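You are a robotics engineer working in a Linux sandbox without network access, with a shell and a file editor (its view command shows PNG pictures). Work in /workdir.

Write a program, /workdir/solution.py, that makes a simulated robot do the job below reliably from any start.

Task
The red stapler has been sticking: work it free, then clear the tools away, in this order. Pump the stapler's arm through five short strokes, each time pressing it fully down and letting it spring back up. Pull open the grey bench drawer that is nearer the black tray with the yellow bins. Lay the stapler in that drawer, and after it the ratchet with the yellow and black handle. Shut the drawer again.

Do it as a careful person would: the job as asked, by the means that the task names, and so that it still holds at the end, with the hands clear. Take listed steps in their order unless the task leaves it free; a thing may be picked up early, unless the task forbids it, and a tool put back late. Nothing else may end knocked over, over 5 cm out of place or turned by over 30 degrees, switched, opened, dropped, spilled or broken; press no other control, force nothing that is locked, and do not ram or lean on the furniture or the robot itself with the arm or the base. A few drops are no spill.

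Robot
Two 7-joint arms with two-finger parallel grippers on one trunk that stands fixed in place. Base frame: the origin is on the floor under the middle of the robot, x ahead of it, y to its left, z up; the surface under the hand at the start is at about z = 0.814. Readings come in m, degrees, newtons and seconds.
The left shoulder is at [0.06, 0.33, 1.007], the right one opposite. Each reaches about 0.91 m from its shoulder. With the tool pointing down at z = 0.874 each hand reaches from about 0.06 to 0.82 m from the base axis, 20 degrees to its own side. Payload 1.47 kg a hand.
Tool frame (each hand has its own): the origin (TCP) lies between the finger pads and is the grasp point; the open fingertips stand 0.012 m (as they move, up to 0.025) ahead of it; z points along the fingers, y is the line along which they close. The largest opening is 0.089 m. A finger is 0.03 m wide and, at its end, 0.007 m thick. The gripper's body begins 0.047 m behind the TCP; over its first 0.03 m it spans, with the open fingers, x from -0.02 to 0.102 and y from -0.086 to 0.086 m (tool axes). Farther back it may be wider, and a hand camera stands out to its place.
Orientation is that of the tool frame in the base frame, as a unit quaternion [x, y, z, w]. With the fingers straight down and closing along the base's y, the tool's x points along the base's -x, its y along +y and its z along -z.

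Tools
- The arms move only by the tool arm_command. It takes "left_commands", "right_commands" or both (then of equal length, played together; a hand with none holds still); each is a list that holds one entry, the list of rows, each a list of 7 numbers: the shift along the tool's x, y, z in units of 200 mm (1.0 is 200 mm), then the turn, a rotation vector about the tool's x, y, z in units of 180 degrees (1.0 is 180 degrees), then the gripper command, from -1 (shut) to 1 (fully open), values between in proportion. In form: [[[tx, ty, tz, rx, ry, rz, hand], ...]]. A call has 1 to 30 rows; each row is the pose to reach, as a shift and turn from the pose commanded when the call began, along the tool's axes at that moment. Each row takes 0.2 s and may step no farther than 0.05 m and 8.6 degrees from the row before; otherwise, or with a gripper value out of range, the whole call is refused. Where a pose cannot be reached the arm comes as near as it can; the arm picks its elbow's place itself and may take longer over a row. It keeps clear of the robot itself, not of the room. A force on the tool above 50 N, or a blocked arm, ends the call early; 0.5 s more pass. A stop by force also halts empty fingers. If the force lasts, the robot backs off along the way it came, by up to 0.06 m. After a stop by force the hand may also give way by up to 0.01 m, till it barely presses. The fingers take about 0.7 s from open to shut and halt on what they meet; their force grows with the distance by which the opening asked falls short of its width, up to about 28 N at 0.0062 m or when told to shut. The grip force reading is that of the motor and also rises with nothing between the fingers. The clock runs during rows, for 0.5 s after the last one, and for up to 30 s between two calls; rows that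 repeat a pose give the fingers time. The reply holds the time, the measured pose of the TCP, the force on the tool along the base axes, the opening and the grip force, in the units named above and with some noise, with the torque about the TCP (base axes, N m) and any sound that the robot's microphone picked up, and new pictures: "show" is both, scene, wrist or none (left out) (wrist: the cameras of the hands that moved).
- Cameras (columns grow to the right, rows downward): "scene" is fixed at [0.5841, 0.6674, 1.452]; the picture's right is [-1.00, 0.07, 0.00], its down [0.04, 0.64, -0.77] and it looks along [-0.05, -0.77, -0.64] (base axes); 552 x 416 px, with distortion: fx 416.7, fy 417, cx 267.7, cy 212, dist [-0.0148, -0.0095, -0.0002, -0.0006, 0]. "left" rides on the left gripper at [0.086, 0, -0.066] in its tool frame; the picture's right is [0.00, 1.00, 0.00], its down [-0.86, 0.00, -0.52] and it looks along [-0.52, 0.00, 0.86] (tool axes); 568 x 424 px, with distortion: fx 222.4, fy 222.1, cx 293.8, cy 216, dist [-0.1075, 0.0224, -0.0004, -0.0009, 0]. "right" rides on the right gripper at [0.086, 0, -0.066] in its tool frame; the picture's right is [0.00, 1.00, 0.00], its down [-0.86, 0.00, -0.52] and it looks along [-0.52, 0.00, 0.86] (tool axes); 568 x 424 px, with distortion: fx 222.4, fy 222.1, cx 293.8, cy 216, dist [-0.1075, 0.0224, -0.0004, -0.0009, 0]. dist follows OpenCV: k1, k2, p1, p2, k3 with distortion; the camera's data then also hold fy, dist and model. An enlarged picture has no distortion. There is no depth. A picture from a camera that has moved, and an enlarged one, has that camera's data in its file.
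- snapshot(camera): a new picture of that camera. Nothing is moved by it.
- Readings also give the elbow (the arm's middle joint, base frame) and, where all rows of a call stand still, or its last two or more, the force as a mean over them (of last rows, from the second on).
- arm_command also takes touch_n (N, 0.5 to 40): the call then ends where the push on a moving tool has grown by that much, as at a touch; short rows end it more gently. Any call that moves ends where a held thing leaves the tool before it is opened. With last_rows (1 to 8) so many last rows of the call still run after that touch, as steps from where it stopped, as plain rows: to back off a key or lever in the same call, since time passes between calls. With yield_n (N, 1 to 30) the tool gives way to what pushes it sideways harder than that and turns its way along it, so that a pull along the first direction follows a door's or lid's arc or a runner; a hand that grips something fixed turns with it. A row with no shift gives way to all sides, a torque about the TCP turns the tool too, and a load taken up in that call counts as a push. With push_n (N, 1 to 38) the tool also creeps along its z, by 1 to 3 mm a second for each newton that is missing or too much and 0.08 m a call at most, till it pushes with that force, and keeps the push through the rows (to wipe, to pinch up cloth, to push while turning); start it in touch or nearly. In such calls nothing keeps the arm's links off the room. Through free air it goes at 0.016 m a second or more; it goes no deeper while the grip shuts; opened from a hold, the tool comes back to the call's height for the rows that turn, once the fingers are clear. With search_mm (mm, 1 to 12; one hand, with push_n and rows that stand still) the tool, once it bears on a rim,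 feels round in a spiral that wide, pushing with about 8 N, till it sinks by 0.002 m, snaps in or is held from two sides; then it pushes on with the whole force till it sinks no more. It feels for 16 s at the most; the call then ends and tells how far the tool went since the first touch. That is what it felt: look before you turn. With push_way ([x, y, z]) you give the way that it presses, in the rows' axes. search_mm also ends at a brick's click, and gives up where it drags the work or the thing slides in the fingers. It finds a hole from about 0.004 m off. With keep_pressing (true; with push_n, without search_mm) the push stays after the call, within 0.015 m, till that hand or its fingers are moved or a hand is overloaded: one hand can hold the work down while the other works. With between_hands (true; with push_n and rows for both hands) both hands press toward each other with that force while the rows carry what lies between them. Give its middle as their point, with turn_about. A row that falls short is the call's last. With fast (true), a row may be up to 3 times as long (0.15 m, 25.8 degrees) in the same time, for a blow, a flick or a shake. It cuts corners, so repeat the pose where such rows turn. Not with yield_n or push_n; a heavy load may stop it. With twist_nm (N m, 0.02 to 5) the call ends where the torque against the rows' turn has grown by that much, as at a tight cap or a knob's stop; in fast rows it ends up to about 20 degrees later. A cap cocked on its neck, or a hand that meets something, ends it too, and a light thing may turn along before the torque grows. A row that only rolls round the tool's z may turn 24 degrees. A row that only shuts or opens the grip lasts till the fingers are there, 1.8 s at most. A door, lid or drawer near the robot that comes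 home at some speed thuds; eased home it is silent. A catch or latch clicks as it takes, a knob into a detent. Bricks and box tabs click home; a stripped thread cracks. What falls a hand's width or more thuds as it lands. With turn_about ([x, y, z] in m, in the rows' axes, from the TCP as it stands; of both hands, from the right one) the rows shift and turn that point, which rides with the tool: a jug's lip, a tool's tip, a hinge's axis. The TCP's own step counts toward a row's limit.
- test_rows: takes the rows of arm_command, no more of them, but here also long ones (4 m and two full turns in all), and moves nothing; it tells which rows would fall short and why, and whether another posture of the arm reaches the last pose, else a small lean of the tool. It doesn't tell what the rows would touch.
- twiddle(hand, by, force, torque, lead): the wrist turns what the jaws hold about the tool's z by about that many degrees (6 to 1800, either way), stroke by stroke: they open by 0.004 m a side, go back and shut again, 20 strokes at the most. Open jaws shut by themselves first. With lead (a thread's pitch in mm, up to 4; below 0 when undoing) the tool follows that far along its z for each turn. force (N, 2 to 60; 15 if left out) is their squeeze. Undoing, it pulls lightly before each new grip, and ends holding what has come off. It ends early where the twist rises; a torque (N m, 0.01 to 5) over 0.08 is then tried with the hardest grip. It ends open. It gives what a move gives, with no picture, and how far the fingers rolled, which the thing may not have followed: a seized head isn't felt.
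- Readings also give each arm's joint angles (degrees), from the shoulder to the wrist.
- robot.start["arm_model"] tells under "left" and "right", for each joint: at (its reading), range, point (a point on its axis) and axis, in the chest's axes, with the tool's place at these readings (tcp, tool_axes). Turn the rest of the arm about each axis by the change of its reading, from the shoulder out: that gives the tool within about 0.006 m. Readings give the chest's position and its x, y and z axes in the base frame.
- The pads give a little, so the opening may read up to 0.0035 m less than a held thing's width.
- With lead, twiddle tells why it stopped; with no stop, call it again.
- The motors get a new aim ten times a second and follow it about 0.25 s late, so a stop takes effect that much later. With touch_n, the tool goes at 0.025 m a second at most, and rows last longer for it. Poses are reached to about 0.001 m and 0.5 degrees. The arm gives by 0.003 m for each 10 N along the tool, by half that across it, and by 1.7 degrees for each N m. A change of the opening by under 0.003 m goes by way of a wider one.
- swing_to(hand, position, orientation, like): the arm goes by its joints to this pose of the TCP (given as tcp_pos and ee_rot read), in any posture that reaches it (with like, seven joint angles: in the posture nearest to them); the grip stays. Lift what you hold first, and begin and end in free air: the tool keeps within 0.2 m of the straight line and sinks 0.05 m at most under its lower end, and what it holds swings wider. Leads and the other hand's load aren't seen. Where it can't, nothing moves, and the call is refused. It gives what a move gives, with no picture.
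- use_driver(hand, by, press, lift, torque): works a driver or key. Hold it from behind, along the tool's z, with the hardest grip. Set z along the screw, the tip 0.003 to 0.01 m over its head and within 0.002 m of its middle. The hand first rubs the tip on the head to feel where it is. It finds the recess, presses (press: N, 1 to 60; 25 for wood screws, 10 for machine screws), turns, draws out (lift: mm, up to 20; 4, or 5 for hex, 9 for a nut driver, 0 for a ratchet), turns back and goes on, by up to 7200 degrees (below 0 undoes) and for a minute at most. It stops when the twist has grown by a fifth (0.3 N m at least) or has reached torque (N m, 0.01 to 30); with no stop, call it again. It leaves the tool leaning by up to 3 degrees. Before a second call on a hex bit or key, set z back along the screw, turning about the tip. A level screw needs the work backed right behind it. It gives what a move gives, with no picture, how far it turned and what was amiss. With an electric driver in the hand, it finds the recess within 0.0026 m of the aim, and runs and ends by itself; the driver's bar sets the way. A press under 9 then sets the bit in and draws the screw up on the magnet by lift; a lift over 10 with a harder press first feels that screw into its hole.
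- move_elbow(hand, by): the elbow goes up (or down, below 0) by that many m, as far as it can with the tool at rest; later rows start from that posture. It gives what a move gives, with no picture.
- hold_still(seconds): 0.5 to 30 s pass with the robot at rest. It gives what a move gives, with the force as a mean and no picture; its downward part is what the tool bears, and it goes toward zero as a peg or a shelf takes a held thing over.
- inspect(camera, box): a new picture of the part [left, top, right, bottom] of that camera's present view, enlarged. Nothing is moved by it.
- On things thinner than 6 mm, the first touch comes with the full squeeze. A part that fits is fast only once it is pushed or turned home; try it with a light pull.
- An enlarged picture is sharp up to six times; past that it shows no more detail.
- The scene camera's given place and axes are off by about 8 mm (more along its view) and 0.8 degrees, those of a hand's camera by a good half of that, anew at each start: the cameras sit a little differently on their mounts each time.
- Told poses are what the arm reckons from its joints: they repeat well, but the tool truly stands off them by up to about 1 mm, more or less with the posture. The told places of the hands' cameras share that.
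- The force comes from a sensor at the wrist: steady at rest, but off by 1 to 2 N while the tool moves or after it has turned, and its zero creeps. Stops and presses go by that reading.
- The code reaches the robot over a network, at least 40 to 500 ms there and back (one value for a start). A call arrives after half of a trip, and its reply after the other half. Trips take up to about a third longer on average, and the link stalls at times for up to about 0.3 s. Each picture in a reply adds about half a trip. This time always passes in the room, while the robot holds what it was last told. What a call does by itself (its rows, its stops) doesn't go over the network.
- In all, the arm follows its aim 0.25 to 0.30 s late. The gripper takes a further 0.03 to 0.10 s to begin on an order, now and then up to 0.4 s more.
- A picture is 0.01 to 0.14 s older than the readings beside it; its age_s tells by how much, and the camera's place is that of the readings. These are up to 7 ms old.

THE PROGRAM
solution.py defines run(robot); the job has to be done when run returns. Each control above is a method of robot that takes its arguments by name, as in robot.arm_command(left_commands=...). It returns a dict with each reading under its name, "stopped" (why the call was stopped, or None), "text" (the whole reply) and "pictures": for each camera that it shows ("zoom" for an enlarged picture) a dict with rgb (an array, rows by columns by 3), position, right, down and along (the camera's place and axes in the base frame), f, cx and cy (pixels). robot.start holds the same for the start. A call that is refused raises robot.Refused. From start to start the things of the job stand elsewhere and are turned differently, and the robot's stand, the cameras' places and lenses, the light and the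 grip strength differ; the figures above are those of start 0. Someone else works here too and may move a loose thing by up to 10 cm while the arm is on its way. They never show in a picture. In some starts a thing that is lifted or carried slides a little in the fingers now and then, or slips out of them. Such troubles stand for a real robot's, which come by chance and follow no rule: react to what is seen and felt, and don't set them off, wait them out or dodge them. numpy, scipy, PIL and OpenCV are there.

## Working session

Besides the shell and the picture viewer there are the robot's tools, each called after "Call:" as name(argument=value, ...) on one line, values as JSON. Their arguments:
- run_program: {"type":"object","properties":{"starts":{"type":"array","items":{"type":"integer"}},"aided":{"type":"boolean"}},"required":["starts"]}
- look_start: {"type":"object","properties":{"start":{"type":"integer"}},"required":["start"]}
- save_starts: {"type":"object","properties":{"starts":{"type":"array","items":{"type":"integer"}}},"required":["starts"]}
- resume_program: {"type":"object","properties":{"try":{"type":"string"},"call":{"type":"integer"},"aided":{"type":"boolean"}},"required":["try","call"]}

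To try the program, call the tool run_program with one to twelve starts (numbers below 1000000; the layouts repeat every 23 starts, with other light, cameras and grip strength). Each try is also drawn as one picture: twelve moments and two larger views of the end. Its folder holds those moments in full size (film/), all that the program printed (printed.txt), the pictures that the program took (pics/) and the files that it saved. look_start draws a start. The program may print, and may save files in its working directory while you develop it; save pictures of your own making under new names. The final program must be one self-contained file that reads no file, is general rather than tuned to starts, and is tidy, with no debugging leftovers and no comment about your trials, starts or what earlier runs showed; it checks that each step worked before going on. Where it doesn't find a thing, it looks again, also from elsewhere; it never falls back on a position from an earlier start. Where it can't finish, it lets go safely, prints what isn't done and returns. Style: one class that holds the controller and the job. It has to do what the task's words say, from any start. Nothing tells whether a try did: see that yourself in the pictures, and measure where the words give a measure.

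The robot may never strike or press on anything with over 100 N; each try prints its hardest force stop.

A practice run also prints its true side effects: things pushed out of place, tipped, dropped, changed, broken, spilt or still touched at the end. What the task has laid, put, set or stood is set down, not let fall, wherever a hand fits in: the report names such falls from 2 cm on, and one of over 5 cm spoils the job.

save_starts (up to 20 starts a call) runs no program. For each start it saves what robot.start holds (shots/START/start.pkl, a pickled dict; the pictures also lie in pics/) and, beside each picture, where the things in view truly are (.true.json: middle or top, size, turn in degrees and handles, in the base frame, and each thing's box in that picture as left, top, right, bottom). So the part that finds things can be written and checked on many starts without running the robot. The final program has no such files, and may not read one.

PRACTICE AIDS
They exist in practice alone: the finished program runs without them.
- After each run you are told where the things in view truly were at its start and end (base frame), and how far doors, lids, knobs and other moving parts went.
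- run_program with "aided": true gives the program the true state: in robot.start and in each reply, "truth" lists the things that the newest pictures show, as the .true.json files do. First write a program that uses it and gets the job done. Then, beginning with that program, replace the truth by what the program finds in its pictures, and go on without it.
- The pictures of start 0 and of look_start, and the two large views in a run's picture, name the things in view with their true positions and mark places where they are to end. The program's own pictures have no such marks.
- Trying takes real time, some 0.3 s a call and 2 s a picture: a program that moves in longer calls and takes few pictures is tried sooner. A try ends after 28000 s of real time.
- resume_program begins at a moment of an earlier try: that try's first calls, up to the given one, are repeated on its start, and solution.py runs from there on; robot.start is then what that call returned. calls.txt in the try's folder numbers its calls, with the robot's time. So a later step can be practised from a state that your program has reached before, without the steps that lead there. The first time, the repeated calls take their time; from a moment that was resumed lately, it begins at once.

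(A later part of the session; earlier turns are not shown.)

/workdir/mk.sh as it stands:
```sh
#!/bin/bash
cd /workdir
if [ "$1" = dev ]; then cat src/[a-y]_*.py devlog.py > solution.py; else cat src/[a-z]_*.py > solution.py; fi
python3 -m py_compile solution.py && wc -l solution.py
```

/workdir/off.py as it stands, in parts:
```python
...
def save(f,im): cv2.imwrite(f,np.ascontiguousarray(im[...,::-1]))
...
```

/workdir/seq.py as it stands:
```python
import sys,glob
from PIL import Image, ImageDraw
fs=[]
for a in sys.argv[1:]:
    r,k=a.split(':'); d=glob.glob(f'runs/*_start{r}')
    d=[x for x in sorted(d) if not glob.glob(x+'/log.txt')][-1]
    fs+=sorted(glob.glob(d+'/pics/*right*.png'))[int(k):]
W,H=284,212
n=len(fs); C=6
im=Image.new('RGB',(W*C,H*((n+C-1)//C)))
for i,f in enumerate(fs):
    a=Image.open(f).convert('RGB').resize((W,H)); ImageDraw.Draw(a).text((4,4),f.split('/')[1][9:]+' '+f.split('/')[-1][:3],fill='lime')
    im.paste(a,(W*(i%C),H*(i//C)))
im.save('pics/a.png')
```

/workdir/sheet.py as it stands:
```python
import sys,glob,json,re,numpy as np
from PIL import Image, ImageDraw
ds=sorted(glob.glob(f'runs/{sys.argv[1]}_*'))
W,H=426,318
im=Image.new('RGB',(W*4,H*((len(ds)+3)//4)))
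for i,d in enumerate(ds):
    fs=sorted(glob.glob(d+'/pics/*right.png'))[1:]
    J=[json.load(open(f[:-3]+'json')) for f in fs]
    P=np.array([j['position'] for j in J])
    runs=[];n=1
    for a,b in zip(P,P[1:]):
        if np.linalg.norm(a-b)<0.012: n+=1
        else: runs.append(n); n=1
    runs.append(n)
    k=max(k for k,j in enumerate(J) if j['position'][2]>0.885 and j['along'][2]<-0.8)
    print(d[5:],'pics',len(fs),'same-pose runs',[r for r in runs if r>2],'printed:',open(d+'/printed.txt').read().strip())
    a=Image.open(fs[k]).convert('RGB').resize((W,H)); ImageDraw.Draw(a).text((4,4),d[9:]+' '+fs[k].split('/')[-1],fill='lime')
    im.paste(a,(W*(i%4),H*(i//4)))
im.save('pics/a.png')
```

Call:
run_program(starts=[312,313,314,315,316,317,318,319,320,321,322,323])

```text
start 312: the program ran to its end; ended at 404 s after 178 calls; force stops 0; side effects: none; picture: runs/033_start312/film.png
truly, at the start (base frame, m): stapler arm middle [0.735, -0.428, 0.867], turned to -0.0 degrees (shut 0.0, open 9.0); right bench drawer middle [0.627, -0.23, 0.679], slid to 0.0 (shut 0.0, open 0.36); stapler middle [0.736, -0.428, 0.842], turned -158.0 degrees; ratchet middle [0.721, -0.71, 0.842], turned 86.0 degrees; tare key middle [0.511, -0.228, 0.869], slid to -0.0 (shut 0.0, open 0.002); parts bin middle [0.25, -0.698, 0.877], turned -135.0 degrees; scale power key middle [0.539, -0.2, 0.869], slid to -0.0 (shut 0.0, open 0.002); parts scale middle [0.665, -0.219, 0.863], turned -135.0 degrees
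truly, at the end (base frame, m): stapler arm middle [0.524, -0.232, 0.69], turned to -0.0 degrees (shut 0.0, open 9.0); right bench drawer middle [0.627, -0.23, 0.679], slid to -0.0 (shut 0.0, open 0.36); stapler middle [0.525, -0.231, 0.665], turned -121.0 degrees; ratchet middle [0.665, -0.259, 0.671], turned 93.0 degrees; parts bin middle [0.25, -0.698, 0.877], turned -135.0 degrees; tare key middle [0.511, -0.228, 0.869], slid to -0.0 (shut 0.0, open 0.002); parts bin middle [0.131, -0.815, 0.877], turned -134.0 degrees
truly, parts that move: stapler arm turns from 0 (shut) to 9 (open) degrees: -0 at the start, -0 to 9 on the way, -0 at the end; right bench drawer slides from 0 (shut) to 360 (open) mm: 0 at the start, 0 to 223.1 on the way, -0 at the end; tare key slides from 0 (shut) to 2 (open) mm: -0 at the start, -0 to -0 on the way, -0 at the end; scale power key slides from 0 (shut) to 2 (open) mm: -0 at the start, -0 to -0 on the way, -0 at the end; down key slides from 0 (shut) to 2 (open) mm: -0 at the start, -0 to -0 on the way, -0 at the end; come key slides from 0 (shut) to 2 (open) mm: -0 at the start, -0 to -0 on the way, -0 at the end; remote power key slides from 0 (shut) to 2 (open) mm: -0 at the start, -0 to -0 on the way, -0 at the end; lift key slides from 0 (shut) to 2 (open) mm: -0 at the start, -0 to -0 on the way, -0 at the end

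start 313: the program ran to its end; ended at 249 s after 115 calls; force stops 0; side effects: none; picture: runs/033_start313/film.png
truly, at the start (base frame, m): stapler arm middle [0.782, -0.193, 0.867], turned to -0.0 degrees (shut 0.0, open 9.0); right bench drawer middle [0.945, 0.018, 0.679], slid to 0.0 (shut 0.0, open 0.36); stapler middle [0.783, -0.194, 0.842], turned 145.0 degrees; ratchet middle [0.709, -0.387, 0.842], turned 146.0 degrees; parts bin middle [0.568, -0.45, 0.877], turned -135.0 degrees
truly, at the end (base frame, m): stapler arm middle [0.935, -0.115, 0.69], turned to -0.0 degrees (shut 0.0, open 9.0); right bench drawer middle [0.945, 0.018, 0.679], slid to 0.0 (shut 0.0, open 0.36); parts bin middle [0.449, -0.568, 0.877], turned -134.0 degrees; parts bin middle [0.568, -0.45, 0.877], turned -135.0 degrees
truly, parts that move: stapler arm turns from 0 (shut) to 9 (open) degrees: -0 at the start, -0 to 9 on the way, -0 at the end; right bench drawer slides from 0 (shut) to 360 (open) mm: 0 at the start, 0 to 343 on the way, 0 at the end; tare key slides from 0 (shut) to 2 (open) mm: -0 at the start, -0 to -0 on the way, -0 at the end; scale power key slides from 0 (shut) to 2 (open) mm: -0 at the start, -0 to -0 on the way, -0 at the end; remote power key slides from 0 (shut) to 2 (open) mm: -0 at the start, -0 to -0 on the way, -0 at the end; down key slides from 0 (shut) to 2 (open) mm: -0 at the start, -0 to -0 on the way, -0 at the end; lift key slides from 0 (shut) to 2 (open) mm: -0 at the start, -0 to -0 on the way, -0 at the end; come key slides from 0 (shut) to 2 (open) mm: -0 at the start, -0 to -0 on the way, -0 at the end

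start 314: the program ran to its end; ended at 240 s after 116 calls; force stops 0; side effects: none; picture: runs/033_start314/film.png
truly, at the start (base frame, m): stapler arm middle [0.556, -0.288, 0.867], turned to -0.0 degrees (shut 0.0, open 9.0); right bench drawer middle [0.875, -0.053, 0.679], slid to 0.0 (shut 0.0, open 0.36); stapler middle [0.555, -0.289, 0.842], turned 52.0 degrees; ratchet middle [0.698, -0.388, 0.842], turned 70.0 degrees; parts bin middle [0.497, -0.521, 0.877], turned -135.0 degrees
truly, at the end (base frame, m): stapler arm middle [0.883, -0.2, 0.69], turned to -0.0 degrees (shut 0.0, open 9.0); right bench drawer middle [0.875, -0.053, 0.679], slid to 0.0 (shut 0.0, open 0.36); ratchet middle [0.763, -0.081, 0.665], turned 60.0 degrees; parts bin middle [0.378, -0.638, 0.877], turned -134.0 degrees; parts bin middle [0.497, -0.521, 0.877], turned -135.0 degrees
truly, parts that move: stapler arm turns from 0 (shut) to 9 (open) degrees: -0 at the start, -0 to 9 on the way, -0 at the end; right bench drawer slides from 0 (shut) to 360 (open) mm: 0 at the start, 0 to 347.2 on the way, 0 at the end; tare key slides from 0 (shut) to 2 (open) mm: -0 at the start, -0 to -0 on the way, -0 at the end; remote power key slides from 0 (shut) to 2 (open) mm: -0 at the start, -0 to -0 on the way, -0 at the end; scale power key slides from 0 (shut) to 2 (open) mm: -0 at the start, -0 to -0 on the way, -0 at the end; down key slides from 0 (shut) to 2 (open) mm: -0 at the start, -0 to -0 on the way, -0 at the end; lift key slides from 0 (shut) to 2 (open) mm: -0 at the start, -0 to -0 on the way, -0 at the end; come key slides from 0 (shut) to 2 (open) mm: -0 at the start, -0 to -0 on the way, -0 at the end

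start 315: the program ran to its end; ended at 244 s after 115 calls; force stops 0; side effects: none; picture: runs/033_start315/film.png
truly, at the start (base frame, m): stapler arm middle [0.579, -0.184, 0.867], turned to -0.0 degrees (shut 0.0, open 9.0); right bench drawer middle [0.91, -0.018, 0.679], slid to 0.0 (shut 0.0, open 0.36); stapler middle [0.58, -0.184, 0.842], turned -153.0 degrees; ratchet middle [0.69, -0.374, 0.842], turned 70.0 degrees
truly, at the end (base frame, m): stapler arm middle [0.907, -0.155, 0.69], turned to -0.0 degrees (shut 0.0, open 9.0); right bench drawer middle [0.91, -0.018, 0.679], slid to -0.0 (shut 0.0, open 0.36); parts bin middle [0.414, -0.603, 0.877], turned -134.0 degrees; parts bin middle [0.533, -0.486, 0.877], turned -135.0 degrees
truly, parts that move: stapler arm turns from 0 (shut) to 9 (open) degrees: -0 at the start, -0 to 9 on the way, -0 at the end; right bench drawer slides from 0 (shut) to 360 (open) mm: 0 at the start, 0 to 344.5 on the way, -0 at the end; tare key slides from 0 (shut) to 2 (open) mm: -0 at the start, -0 to -0 on the way, -0 at the end; scale power key slides from 0 (shut) to 2 (open) mm: -0 at the start, -0 to -0 on the way, -0 at the end; remote power key slides from 0 (shut) to 2 (open) mm: -0 at the start, -0 to -0 on the way, -0 at the end; down key slides from 0 (shut) to 2 (open) mm: -0 at the start, -0 to -0 on the way, -0 at the end; lift key slides from 0 (shut) to 2 (open) mm: -0 at the start, -0 to -0 on the way, -0 at the end

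start 316: the program ran to its end; ended at 237 s after 116 calls; force stops 0; side effects: none; picture: runs/033_start316/film.png
truly, at the start (base frame, m): stapler arm middle [0.557, -0.132, 0.867], turned to -0.0 degrees (shut 0.0, open 9.0); right bench drawer middle [0.875, 0.018, 0.679], slid to 0.0 (shut 0.0, open 0.36); stapler middle [0.557, -0.134, 0.842], turned 62.0 degrees; ratchet middle [0.681, -0.3, 0.842], turned 57.0 degrees; parts bin middle [0.497, -0.45, 0.877], turned -135.0 degrees
truly, at the end (base frame, m): stapler arm middle [0.879, -0.124, 0.69], turned to -0.0 degrees (shut 0.0, open 9.0); right bench drawer middle [0.875, 0.018, 0.679], slid to -0.0 (shut 0.0, open 0.36); parts bin middle [0.378, -0.568, 0.877], turned -134.0 degrees; parts bin middle [0.497, -0.45, 0.877], turned -135.0 degrees
truly, parts that move: stapler arm turns from 0 (shut) to 9 (open) degrees: -0 at the start, -0 to 9 on the way, -0 at the end; right bench drawer slides from 0 (shut) to 360 (open) mm: 0 at the start, 0 to 346.5 on the way, -0 at the end; tare key slides from 0 (shut) to 2 (open) mm: -0 at the start, -0 to -0 on the way, -0 at the end; remote power key slides from 0 (shut) to 2 (open) mm: -0 at the start, -0 to -0 on the way, -0 at the end; down key slides from 0 (shut) to 2 (open) mm: -0 at the start, -0 to -0 on the way, -0 at the end; scale power key slides from 0 (shut) to 2 (open) mm: -0 at the start, -0 to -0 on the way, -0 at the end; lift key slides from 0 (shut) to 2 (open) mm: -0 at the start, -0 to -0 on the way, -0 at the end; come key slides from 0 (shut) to 2 (open) mm: -0 at the start, -0 to -0 on the way, -0 at the end

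start 317: the program ran to its end; ended at 340 s after 175 calls; force stops 0; side effects: none; picture: runs/033_start317/film.png
truly, at the start (base frame, m): stapler arm middle [0.721, -0.077, 0.867], turned to -0.0 degrees (shut 0.0, open 9.0); right bench drawer middle [0.875, 0.018, 0.679], slid to 0.0 (shut 0.0, open 0.36); stapler middle [0.72, -0.076, 0.842], turned -52.0 degrees; ratchet middle [0.692, -0.37, 0.842], turned 53.0 degrees; parts bin middle [0.378, -0.568, 0.877], turned -134.0 degrees; parts bin middle [0.497, -0.45, 0.877], turned -135.0 degrees; tablet holder middle [0.548, -1.041, 0.912], slid to -0.0 (shut 0.0, open 0.06); tare key middle [0.758, 0.019, 0.869], slid to -0.0 (shut 0.0, open 0.002)
truly, at the end (base frame, m): stapler arm middle [0.867, -0.137, 0.69], turned to -0.0 degrees (shut 0.0, open 9.0); right bench drawer middle [0.875, 0.018, 0.679], slid to -0.0 (shut 0.0, open 0.36); ratchet middle [0.765, -0.01, 0.665], turned 60.0 degrees; parts bin middle [0.378, -0.568, 0.877], turned -134.0 degrees; parts bin middle [0.497, -0.45, 0.877], turned -135.0 degrees
truly, parts that move: stapler arm turns from 0 (shut) to 9 (open) degrees: -0 at the start, -0 to 9 on the way, -0 at the end; right bench drawer slides from 0 (shut) to 360 (open) mm: 0 at the start, 0 to 345.2 on the way, -0 at the end; tablet holder slides from 0 (shut) to 60 (open) mm: -0 at the start, -0 to -0 on the way, -0 at the end; tare key slides from 0 (shut) to 2 (open) mm: -0 at the start, -0 to -0 on the way, -0 at the end; scale power key slides from 0 (shut) to 2 (open) mm: -0 at the start, -0 to -0 on the way, -0 at the end; down key slides from 0 (shut) to 2 (open) mm: -0 at the start, -0 to -0 on the way, -0 at the end; remote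 power key slides from 0 (shut) to 2 (open) mm: -0 at the start, -0 to -0 on the way, -0 at the end; come key slides from 0 (shut) to 2 (open) mm: -0 at the start, -0 to -0 on the way, -0 at the end

start 318: the program ran to its end; ended at 261 s after 127 calls; force stops 0; side effects: none; picture: runs/033_start318/film.png
truly, at the start (base frame, m): stapler arm middle [0.633, -0.143, 0.867], turned to -0.0 degrees (shut 0.0, open 9.0); right bench drawer middle [0.839, -0.018, 0.679], slid to 0.0 (shut 0.0, open 0.36); stapler middle [0.633, -0.142, 0.842], turned -102.0 degrees; ratchet middle [0.562, -0.299, 0.842], turned -68.0 degrees; parts bin middle [0.462, -0.486, 0.877], turned -135.0 degrees
truly, at the end (base frame, m): stapler arm middle [0.842, -0.162, 0.69], turned to -0.0 degrees (shut 0.0, open 9.0); right bench drawer middle [0.839, -0.018, 0.679], slid to -0.0 (shut 0.0, open 0.36); parts bin middle [0.343, -0.603, 0.877], turned -134.0 degrees; parts bin middle [0.462, -0.486, 0.877], turned -135.0 degrees
truly, parts that move: stapler arm turns from 0 (shut) to 9 (open) degrees: -0 at the start, -0 to 9 on the way, -0 at the end; right bench drawer slides from 0 (shut) to 360 (open) mm: 0 at the start, 0 to 345.4 on the way, -0 at the end; tare key slides from 0 (shut) to 2 (open) mm: -0 at the start, -0 to -0 on the way, -0 at the end; scale power key slides from 0 (shut) to 2 (open) mm: -0 at the start, -0 to -0 on the way, -0 at the end; remote power key slides from 0 (shut) to 2 (open) mm: -0 at the start, -0 to -0 on the way, -0 at the end; down key slides from 0 (shut) to 2 (open) mm: -0 at the start, -0 to -0 on the way, -0 at the end; come key slides from 0 (shut) to 2 (open) mm: -0 at the start, -0 to -0 on the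 way, -0 at the end; lift key slides from 0 (shut) to 2 (open) mm: -0 at the start, -0 to -0 on the way, -0 at the end

start 319: the program ran to its end; ended at 267 s after 138 calls; force stops 0; side effects: none; picture: runs/033_start319/film.png
truly, at the start (base frame, m): stapler arm middle [0.882, -0.09, 0.867], turned to -0.0 degrees (shut 0.0, open 9.0); right bench drawer middle [0.706, 0.081, 0.679], slid to 0.0 (shut 0.0, open 0.36); stapler middle [0.883, -0.09, 0.842], turned 171.0 degrees; ratchet middle [0.805, -0.188, 0.842], turned -10.0 degrees; scale power key middle [0.622, 0.04, 0.869], slid to -0.0 (shut 0.0, open 0.002); tare key middle [0.622, 0.0, 0.869], slid to -0.0 (shut 0.0, open 0.002)
truly, at the end (base frame, m): stapler arm middle [0.645, -0.04, 0.69], turned to -0.0 degrees (shut 0.0, open 9.0); right bench drawer middle [0.706, 0.081, 0.679], slid to 0.0 (shut 0.0, open 0.36); stapler middle [0.645, -0.039, 0.665], turned -76.0 degrees; nut middle [0.63, 0.523, 0.844], turned 25.0 degrees; print key middle [0.655, 0.655, 0.901], slid to -0.0 (shut 0.0, open 0.002); nut middle [0.652, 0.565, 0.844], turned -21.0 degrees; nut middle [0.658, 0.532, 0.844], turned 2.0 degrees; nut middle [0.664, 0.504, 0.844], turned -90.0 degrees; steel parts dish middle [0.66, 0.535, 0.847], turned -90.0 degrees; printer power key middle [0.655, 0.735, 0.901], slid to -0.0 (shut 0.0, open 0.002); nut middle [0.686, 0.519, 0.844], turned -67.0 degrees; nut middle [0.69, 0.546, 0.844], turned -44.0 degrees
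truly, parts that move: stapler arm turns from 0 (shut) to 9 (open) degrees: -0 at the start, -0 to 9 on the way, -0 at the end; right bench drawer slides from 0 (shut) to 360 (open) mm: 0 at the start, 0 to 218.9 on the way, 0 at the end; scale power key slides from 0 (shut) to 2 (open) mm: -0 at the start, -0 to -0 on the way, -0 at the end; tare key slides from 0 (shut) to 2 (open) mm: -0 at the start, -0 to -0 on the way, -0 at the end; print key slides from 0 (shut) to 2 (open) mm: -0 at the start, -0 to -0 on the way, -0 at the end; printer power key slides from 0 (shut) to 2 (open) mm: -0 at the start, -0 to -0 on the way, -0 at the end; remote power key slides from 0 (shut) to 2 (open) mm: -0 at the start, -0 to -0 on the way, -0 at the end; down key slides from 0 (shut) to 2 (open) mm: -0 at the start, -0 to -0 on the way, -0 at the end

start 320: the program ran to its end; ended at 227 s after 115 calls; force stops 0; side effects: none; picture: runs/033_start320/film.png
truly, at the start (base frame, m): stapler arm middle [0.805, -0.231, 0.867], turned to -0.0 degrees (shut 0.0, open 9.0); right bench drawer middle [0.945, 0.018, 0.679], slid to 0.0 (shut 0.0, open 0.36); stapler middle [0.806, -0.232, 0.842], turned 128.0 degrees; ratchet middle [0.557, -0.187, 0.842], turned -134.0 degrees; parts bin middle [0.449, -0.568, 0.877], turned -134.0 degrees; parts bin middle [0.568, -0.45, 0.877], turned -135.0 degrees
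truly, at the end (base frame, m): stapler arm middle [0.942, -0.12, 0.69], turned to -0.0 degrees (shut 0.0, open 9.0); right bench drawer middle [0.945, 0.018, 0.679], slid to -0.0 (shut 0.0, open 0.36); parts bin middle [0.449, -0.568, 0.877], turned -134.0 degrees; parts bin middle [0.568, -0.45, 0.877], turned -135.0 degrees
truly, parts that move: stapler arm turns from 0 (shut) to 9 (open) degrees: -0 at the start, -0 to 9 on the way, -0 at the end; right bench drawer slides from 0 (shut) to 360 (open) mm: 0 at the start, 0 to 344.7 on the way, -0 at the end; remote power key slides from 0 (shut) to 2 (open) mm: -0 at the start, -0 to -0 on the way, -0 at the end; tare key slides from 0 (shut) to 2 (open) mm: -0 at the start, -0 to -0 on the way, -0 at the end; down key slides from 0 (shut) to 2 (open) mm: -0 at the start, -0 to -0 on the way, -0 at the end; lift key slides from 0 (shut) to 2 (open) mm: -0 at the start, -0 to -0 on the way, -0 at the end; come key slides from 0 (shut) to 2 (open) mm: -0 at the start, -0 to -0 on the way, -0 at the end; scale power key slides from 0 (shut) to 2 (open) mm: -0 at the start, -0 to -0 on the way, -0 at the end

start 321: the program ran to its end; ended at 285 s after 139 calls; force stops 0; side effects: none; picture: runs/033_start321/film.png
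truly, at the start (base frame, m): stapler arm middle [0.593, -0.507, 0.867], turned to -0.0 degrees (shut 0.0, open 9.0); right bench drawer middle [0.698, -0.23, 0.679], slid to 0.0 (shut 0.0, open 0.36); stapler middle [0.593, -0.508, 0.842], turned 101.0 degrees; ratchet middle [0.695, -0.733, 0.842], turned 8.0 degrees; parts bin middle [0.321, -0.698, 0.877], turned -135.0 degrees; parts bin middle [0.202, -0.815, 0.877], turned -134.0 degrees; scale power key middle [0.61, -0.2, 0.869], slid to -0.0 (shut 0.0, open 0.002); tare key middle [0.582, -0.228, 0.869], slid to -0.0 (shut 0.0, open 0.002)
truly, at the end (base frame, m): stapler arm middle [0.828, -0.19, 0.69], turned to -0.0 degrees (shut 0.0, open 9.0); right bench drawer middle [0.698, -0.23, 0.679], slid to -0.0 (shut 0.0, open 0.36); stapler middle [0.829, -0.19, 0.665], turned 180.0 degrees; ratchet middle [0.734, -0.326, 0.665], turned 60.0 degrees; parts bin middle [0.321, -0.698, 0.877], turned -135.0 degrees; parts bin middle [0.202, -0.815, 0.877], turned -134.0 degrees
truly, parts that move: stapler arm turns from 0 (shut) to 9 (open) degrees: -0 at the start, -0 to 9 on the way, -0 at the end; right bench drawer slides from 0 (shut) to 360 (open) mm: 0 at the start, 0 to 328.4 on the way, -0 at the end; scale power key slides from 0 (shut) to 2 (open) mm: -0 at the start, -0 to -0 on the way, -0 at the end; tare key slides from 0 (shut) to 2 (open) mm: -0 at the start, -0 to -0 on the way, -0 at the end; remote power key slides from 0 (shut) to 2 (open) mm: -0 at the start, -0 to -0 on the way, -0 at the end; down key slides from 0 (shut) to 2 (open) mm: -0 at the start, -0 to -0 on the way, -0 at the end; lift key slides from 0 (shut) to 2 (open) mm: -0 at the start, -0 to -0 on the way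, -0 at the end; come key slides from 0 (shut) to 2 (open) mm: -0 at the start, -0 to -0 on the way, -0 at the end

start 322: the program ran to its end; ended at 260 s after 113 calls; force stops 0; side effects: none; picture: runs/033_start322/film.png
truly, at the start (base frame, m): stapler arm middle [0.636, -0.138, 0.867], turned to -0.0 degrees (shut 0.0, open 9.0); right bench drawer middle [0.875, -0.053, 0.679], slid to 0.0 (shut 0.0, open 0.36); stapler middle [0.636, -0.139, 0.842], turned 75.0 degrees; ratchet middle [0.738, -0.373, 0.842], turned 112.0 degrees
truly, at the end (base frame, m): stapler arm middle [0.881, -0.2, 0.69], turned to -0.0 degrees (shut 0.0, open 9.0); right bench drawer middle [0.875, -0.053, 0.679], slid to -0.0 (shut 0.0, open 0.36); parts bin middle [0.378, -0.638, 0.877], turned -134.0 degrees; parts bin middle [0.497, -0.521, 0.877], turned -135.0 degrees
truly, parts that move: stapler arm turns from 0 (shut) to 9 (open) degrees: -0 at the start, -0 to 9 on the way, -0 at the end; right bench drawer slides from 0 (shut) to 360 (open) mm: 0 at the start, 0 to 342.8 on the way, -0 at the end; tare key slides from 0 (shut) to 2 (open) mm: -0 at the start, -0 to -0 on the way, -0 at the end; scale power key slides from 0 (shut) to 2 (open) mm: -0 at the start, -0 to -0 on the way, -0 at the end; remote power key slides from 0 (shut) to 2 (open) mm: -0 at the start, -0 to -0 on the way, -0 at the end; down key slides from 0 (shut) to 2 (open) mm: -0 at the start, -0 to -0 on the way, -0 at the end; lift key slides from 0 (shut) to 2 (open) mm: -0 at the start, -0 to -0 on the way, -0 at the end; come key slides from 0 (shut) to 2 (open) mm: -0 at the start, -0 to -0 on the way, -0 at the end

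start 323: the program ran to its end; ended at 824 s after 402 calls; force stops 0; side effects: ratchet was dropped, not set down; ratchet was let fall 17 cm into its place; picture: runs/033_start323/film.png
truly, at the start (base frame, m): stapler arm middle [0.722, -0.348, 0.867], turned to -0.0 degrees (shut 0.0, open 9.0); right bench drawer middle [0.945, -0.053, 0.679], slid to 0.0 (shut 0.0, open 0.36); stapler middle [0.723, -0.348, 0.842], turned 172.0 degrees; ratchet middle [0.627, -0.21, 0.842], turned 38.0 degrees; parts bin middle [0.449, -0.638, 0.877], turned -134.0 degrees; parts bin middle [0.568, -0.521, 0.877], turned -135.0 degrees
truly, at the end (base frame, m): stapler arm middle [0.698, 0.054, 0.69], turned to -0.0 degrees (shut 0.0, open 9.0); right bench drawer middle [0.701, 0.191, 0.679], slid to 0.3457 (shut 0.0, open 0.36); stapler middle [0.699, 0.055, 0.665], turned -149.0 degrees; bench drawer2 top [0.766, 0.127, 0.649], turned -135.0 degrees; ratchet middle [0.709, 0.024, 0.703], turned -103.0 degrees; parts bin middle [0.449, -0.638, 0.877], turned -134.0 degrees; parts bin middle [0.568, -0.521, 0.877], turned -135.0 degrees
truly, parts that move: stapler arm turns from 0 (shut) to 9 (open) degrees: -0 at the start, -0 to 9 on the way, -0 at the end; right bench drawer slides from 0 (shut) to 360 (open) mm: 0 at the start, 0 to 345.7 on the way, 345.7 at the end; tare key slides from 0 (shut) to 2 (open) mm: -0 at the start, -0 to -0 on the way, -0 at the end; scale power key slides from 0 (shut) to 2 (open) mm: -0 at the start, -0 to -0 on the way, -0 at the end; remote power key slides from 0 (shut) to 2 (open) mm: -0 at the start, -0 to -0 on the way, -0 at the end; down key slides from 0 (shut) to 2 (open) mm: -0 at the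 start, -0 to -0 on the way, -0 at the end; lift key slides from 0 (shut) to 2 (open) mm: -0 at the start, -0 to -0 on the way, -0 at the end; come key slides from 0 (shut) to 2 (open) mm: -0 at the start, -0 to -0 on the way, -0 at the end
Stopped, since the ratchet is nowhere to be seen. Not done: lay the ratchet in the drawer; shut the drawer.
```

```bash
cd /workdir && python3 sheet.py 033 && cp pics/a.png pics/sheet033.png && python3 - <<'E'
import glob
from PIL import Image, ImageDraw
fs=sorted(glob.glob('runs/033_start323/pics/*right.png'))[17:35]
W,H=284,212
im=Image.new('RGB',(W*6,H*3))
for i,f in enumerate(fs):
    a=Image.open(f).convert('RGB').resize((W,H)); ImageDraw.Draw(a).text((4,4),f.split('/')[-1][:3],fill='lime'); im.paste(a,(W*(i%6),H*(i//6)))
im.save('pics/b323.png')
E
```

```text
033_start312 pics 41 same-pose runs [6] printed: 
033_start313 pics 21 same-pose runs [6] printed: 
033_start314 pics 21 same-pose runs [6] printed: 
033_start315 pics 21 same-pose runs [6] printed: 
033_start316 pics 22 same-pose runs [6] printed: 
033_start317 pics 29 same-pose runs [6] printed: 
033_start318 pics 23 same-pose runs [6] printed: 
033_start319 pics 29 same-pose runs [6] printed: 
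033_start320 pics 21 same-pose runs [6] printed: 
033_start321 pics 25 same-pose runs [6] printed: 
033_start322 pics 21 same-pose runs [6] printed: 
033_start323 pics 174 same-pose runs [6] printed: Stopped, since the ratchet is nowhere to be seen. Not done: lay the ratchet in the drawer; shut the drawer.
```

View /workdir/pics/sheet033.png

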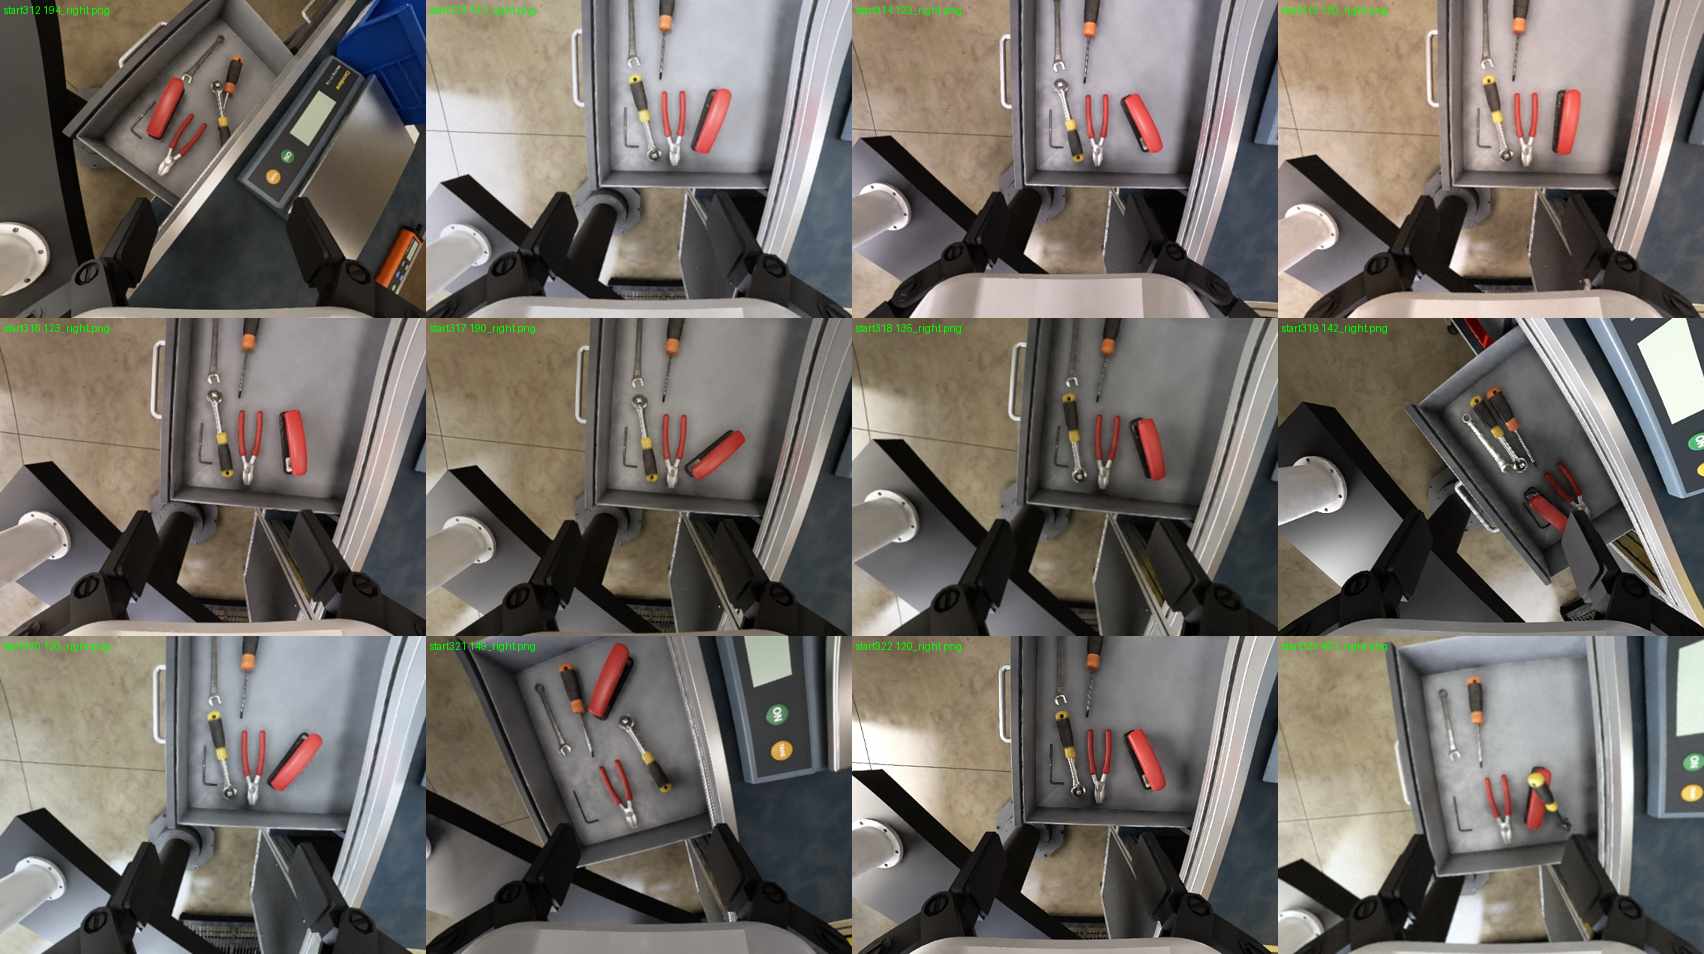

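View /workdir/pics/b323.png

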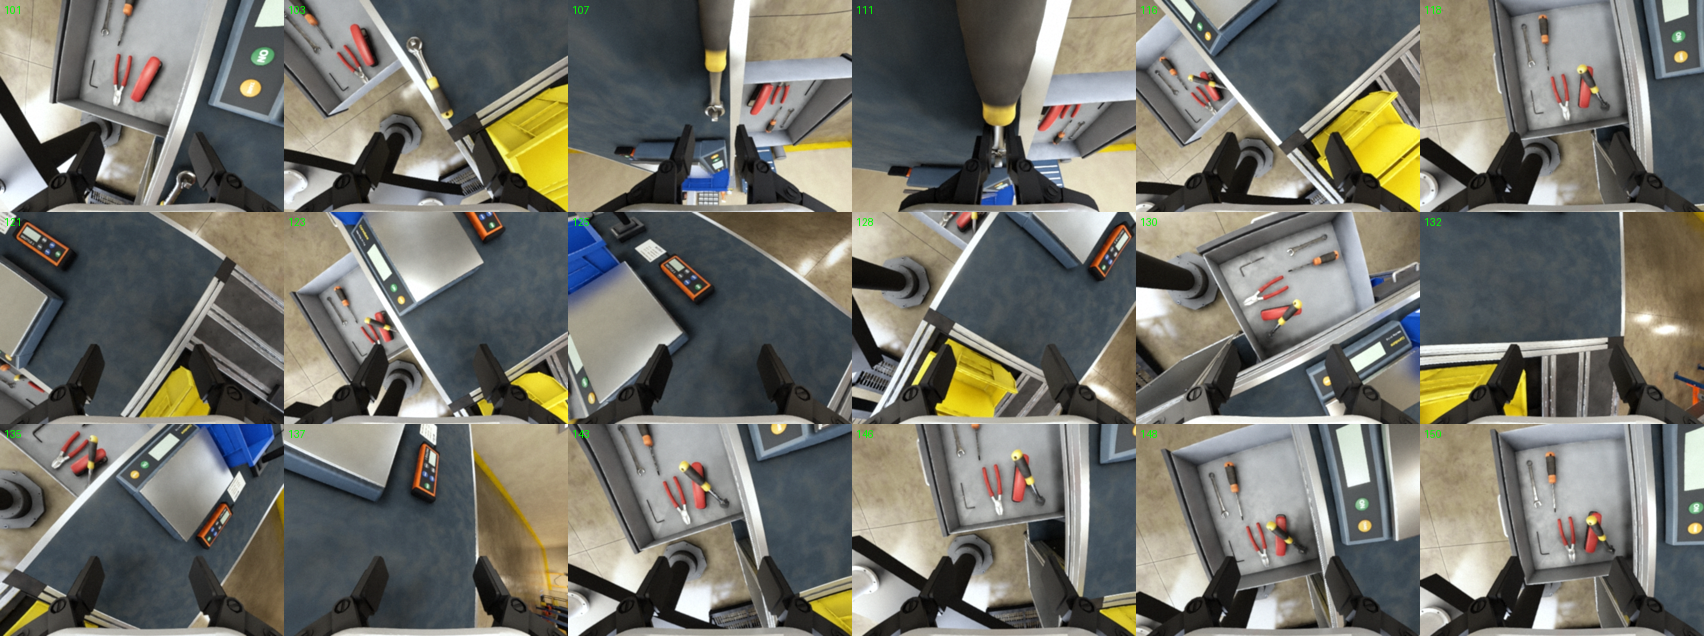

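```bash
cd /workdir && sed -n 86,135p runs/033_start323/calls.txt | awk '{printf "%s:%s(%.1f) ", $1, substr($4,1,4), $2-p; p=$2}'; echo; cat droplog.py; cat tiprep.sh; ./mk.sh dev; python3 seq.py 312:16 317:13
```

```text
86:snap(188.4) 87:arm_(4.1) 88:arm_(4.5) 89:arm_(2.0) 90:snap(0.3) 91:arm_(3.9) 92:snap(0.3) 93:arm_(5.1) 94:snap(0.4) 95:arm_(3.5) 96:snap(0.3) 97:arm_(3.0) 98:snap(0.3) 99:arm_(3.8) 100:snap(0.2) 101:arm_(4.8) 102:snap(0.2) 103:arm_(5.7) 104:snap(0.3) 105:arm_(3.6) 106:snap(0.3) 107:arm_(3.0) 108:snap(0.3) 109:arm_(1.3) 110:arm_(1.2) 111:swin(2.4) 112:arm_(1.4) 113:arm_(1.0) 114:snap(0.3) 115:arm_(2.3) 116:snap(0.4) 117:arm_(2.7) 118:snap(0.3) 119:arm_(2.2) 120:snap(0.2) 121:arm_(4.1) 122:snap(0.3) 123:arm_(4.5) 124:snap(0.4) 125:arm_(5.8) 126:snap(0.3) 127:arm_(4.4) 128:snap(0.3) 129:arm_(3.8) 130:snap(0.3) 131:arm_(3.7) 132:snap(0.3) 133:arm_(4.7) 134:snap(0.3) 135:arm_(5.1) 

import os,re
class Drop(Dev):
    def pump(self): pass
    def carry(self,grip,stations,step,**o):
        if self.inhand==self.victim and step==0.02 and self.holds():
            self.victim=None
            way=self.through(stations,step); poses=[Pose(*p) for p in zip(*self.hand_at(way,grip))]
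            ok=np.flatnonzero(way.p[:,1]>-0.075); k=int(ok[int(len(ok)*self.rng.random()**1.5)])
            if k>10: self.follow('right',poses[:k-8]); poses=poses[k-8:]; k=8
            poses=poses[:k+2]; here=self.pose('right')
            rows=[[*((p.p-here.p)@here.R/0.2).tolist(),*(Rotation.from_matrix(here.R.T@p.R).as_rotvec()/np.pi).tolist(),-1 if i<k else 1] for i,p in enumerate(poses)]
            self.call('arm_command',right_commands=[rows]); self.set_fingers('right',0.0)
            t=self.tp(self.inhand); print('!! DROPPED',self.inhand,'at',self.to_bench(poses[k].p)[:2].round(2),'->',t[0].round(3),np.degrees(t[1]).round(),'tilt',t[2],'top',self.truth[self.inhand]['foot_top_z'][1])
            return False
        return super().carry(grip,stations,step,**o)
    def spot_upright(self,k):
        r=super().spot_upright(k); print('!! upright',r); return r
def run(robot):
    j=Drop(robot); j.truth={t['name']:t for t in robot.start.get('truth') or []}
    seed=int(robot.start['pictures']['scene']['rgb'].sum()); j.rng=np.random.default_rng(seed); j.victim=('stapler','ratchet')[seed%2]
    out=sys.stdout; sys.stdout=open('log.txt','w',buffering=1)
    try: j.run()
    finally: sys.stdout=out
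#!/bin/bash
for d in runs/$1_*; do echo "${d:5} $(cat $d/printed.txt) $(grep -h '^!!\|^END\|plan \|left the tool' $d/log.txt | sed -n '/DROPPED/,$p' | sed 's/(array.*//; s/ F\[.*STOP.*/ LEFT/; s/plan x.* h /h/; s/!! TROUBLE the //; s/!! DROPPED stapler//; s/ratchet \[.*//; s/stapler did not get to the drawer//; s/  */ /g' | paste -sd';')"; done
1320 solution.py
```

View /workdir/pics/a.png

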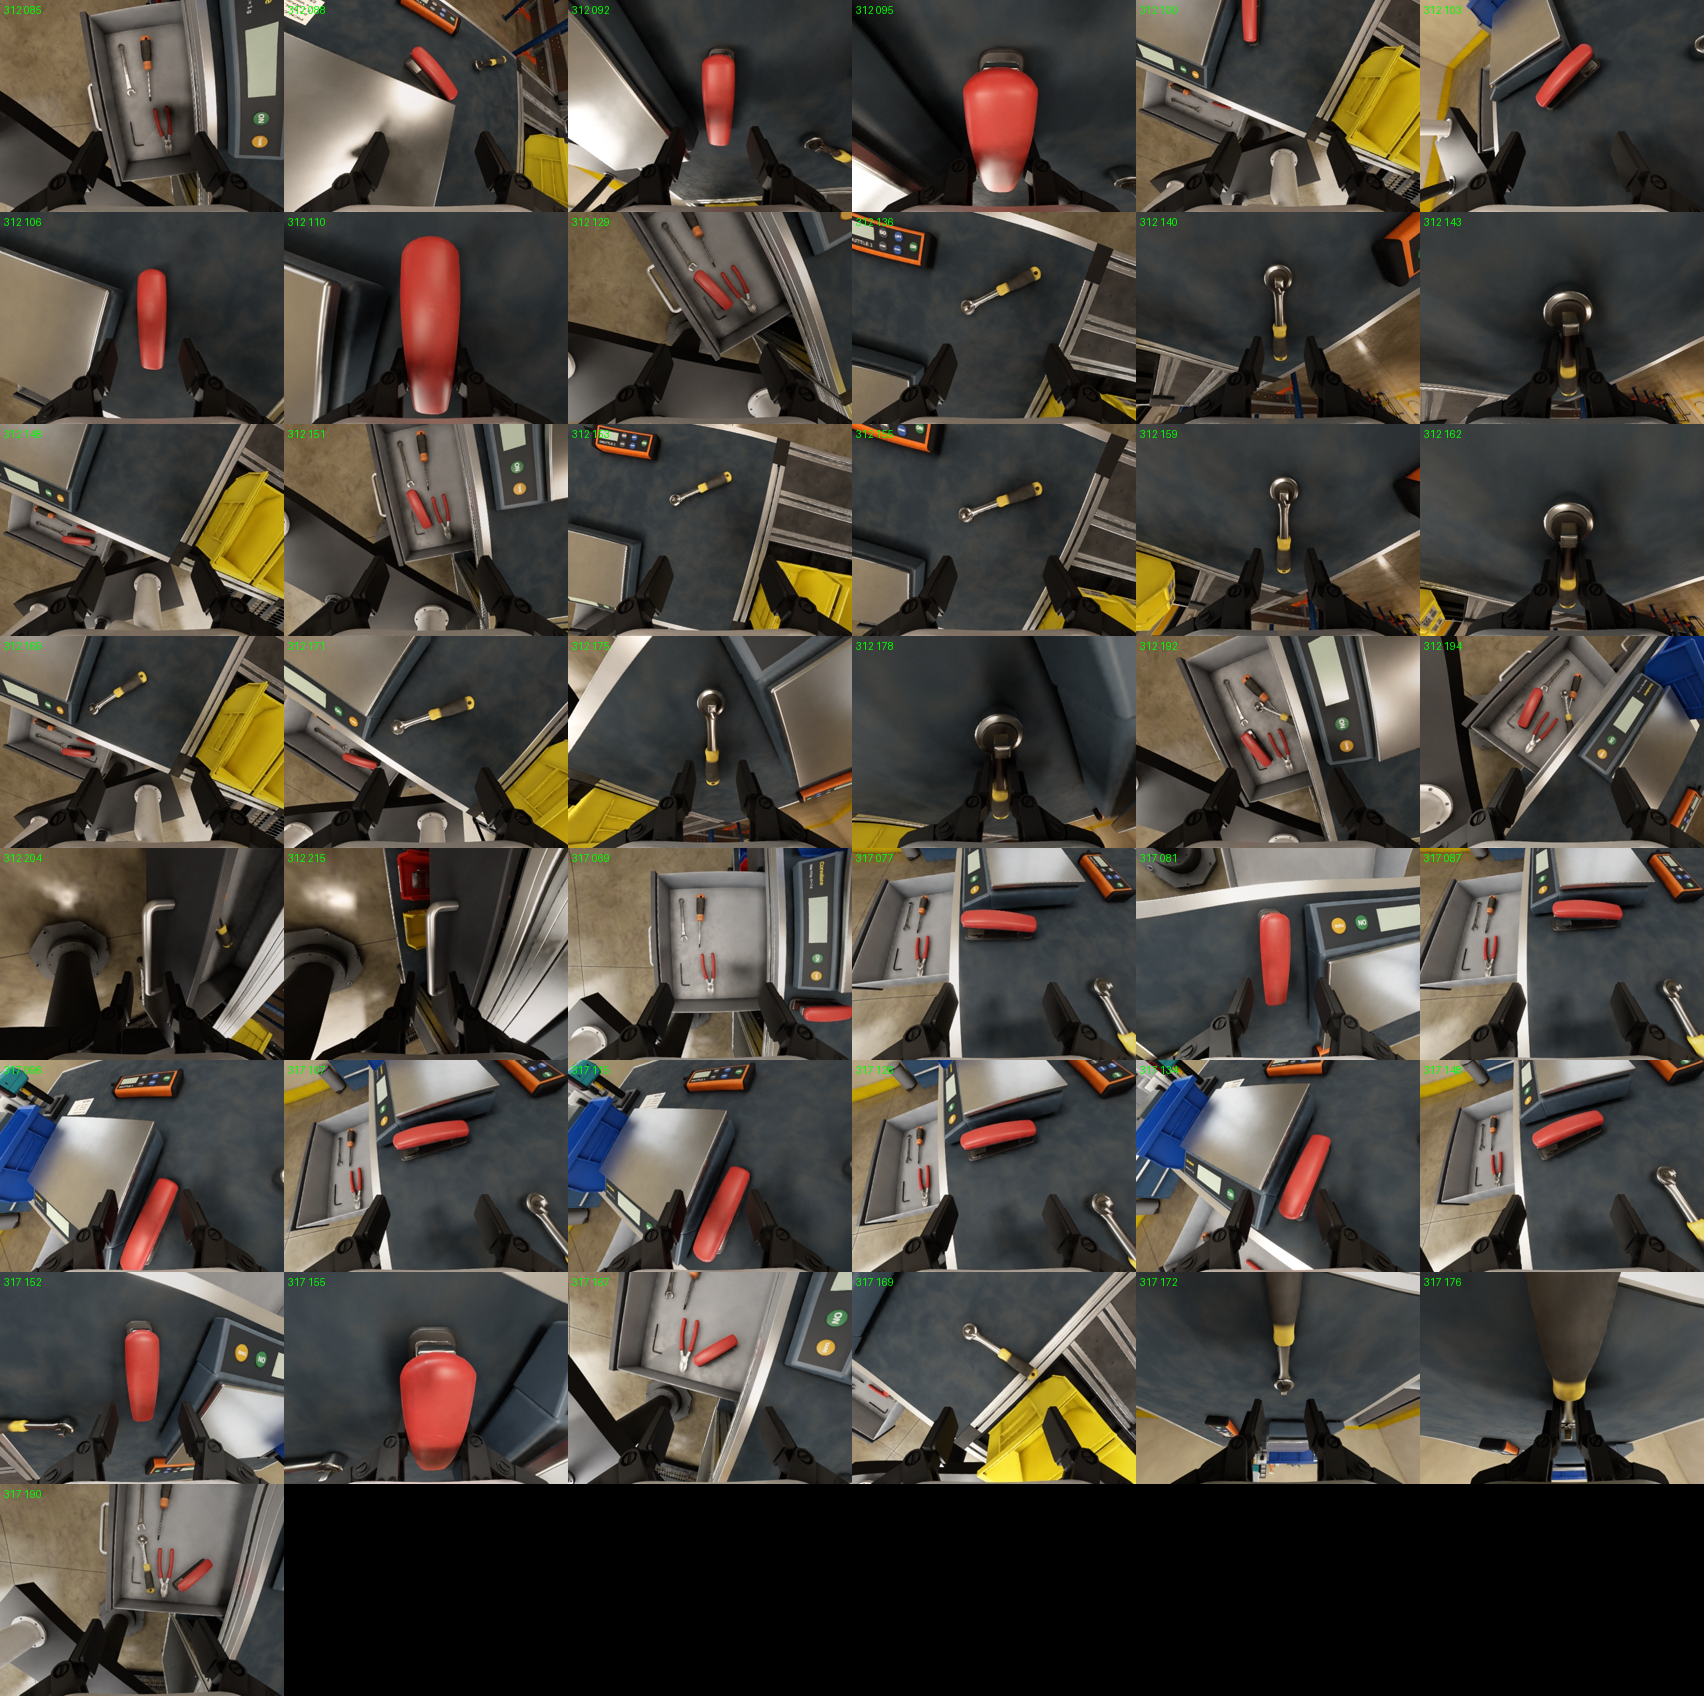

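Call:
run_program(starts=[323], aided=true)

```text
start 323: the program ran to its end; ended at 269 s after 121 calls; force stops 0; side effects: none; picture: runs/034_start323/film.png
truly, at the start (base frame, m): stapler arm middle [0.722, -0.348, 0.867], turned to -0.0 degrees (shut 0.0, open 9.0); right bench drawer middle [0.945, -0.053, 0.679], slid to 0.0 (shut 0.0, open 0.36); stapler middle [0.723, -0.348, 0.842], turned 172.0 degrees; ratchet middle [0.627, -0.21, 0.842], turned 38.0 degrees; parts bin middle [0.449, -0.638, 0.877], turned -134.0 degrees; parts bin middle [0.568, -0.521, 0.877], turned -135.0 degrees
truly, at the end (base frame, m): stapler arm middle [0.939, -0.187, 0.69], turned to -0.0 degrees (shut 0.0, open 9.0); right bench drawer middle [0.945, -0.053, 0.679], slid to -0.0 (shut 0.0, open 0.36); parts bin middle [0.449, -0.638, 0.877], turned -134.0 degrees; parts bin middle [0.568, -0.521, 0.877], turned -135.0 degrees
truly, parts that move: stapler arm turns from 0 (shut) to 9 (open) degrees: -0 at the start, -0 to 9 on the way, -0 at the end; right bench drawer slides from 0 (shut) to 360 (open) mm: 0 at the start, 0 to 346.6 on the way, -0 at the end; tare key slides from 0 (shut) to 2 (open) mm: -0 at the start, -0 to -0 on the way, -0 at the end; scale power key slides from 0 (shut) to 2 (open) mm: -0 at the start, -0 to -0 on the way, -0 at the end; remote power key slides from 0 (shut) to 2 (open) mm: -0 at the start, -0 to -0 on the way, -0 at the end; down key slides from 0 (shut) to 2 (open) mm: -0 at the start, -0 to -0 on the way, -0 at the end; lift key slides from 0 (shut) to 2 (open) mm: -0 at the start, -0 to -0 on the way, -0 at the end; come key slides from 0 (shut) to 2 (open) mm: -0 at the start,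 -0 to -0 on the way, -0 at the end
```

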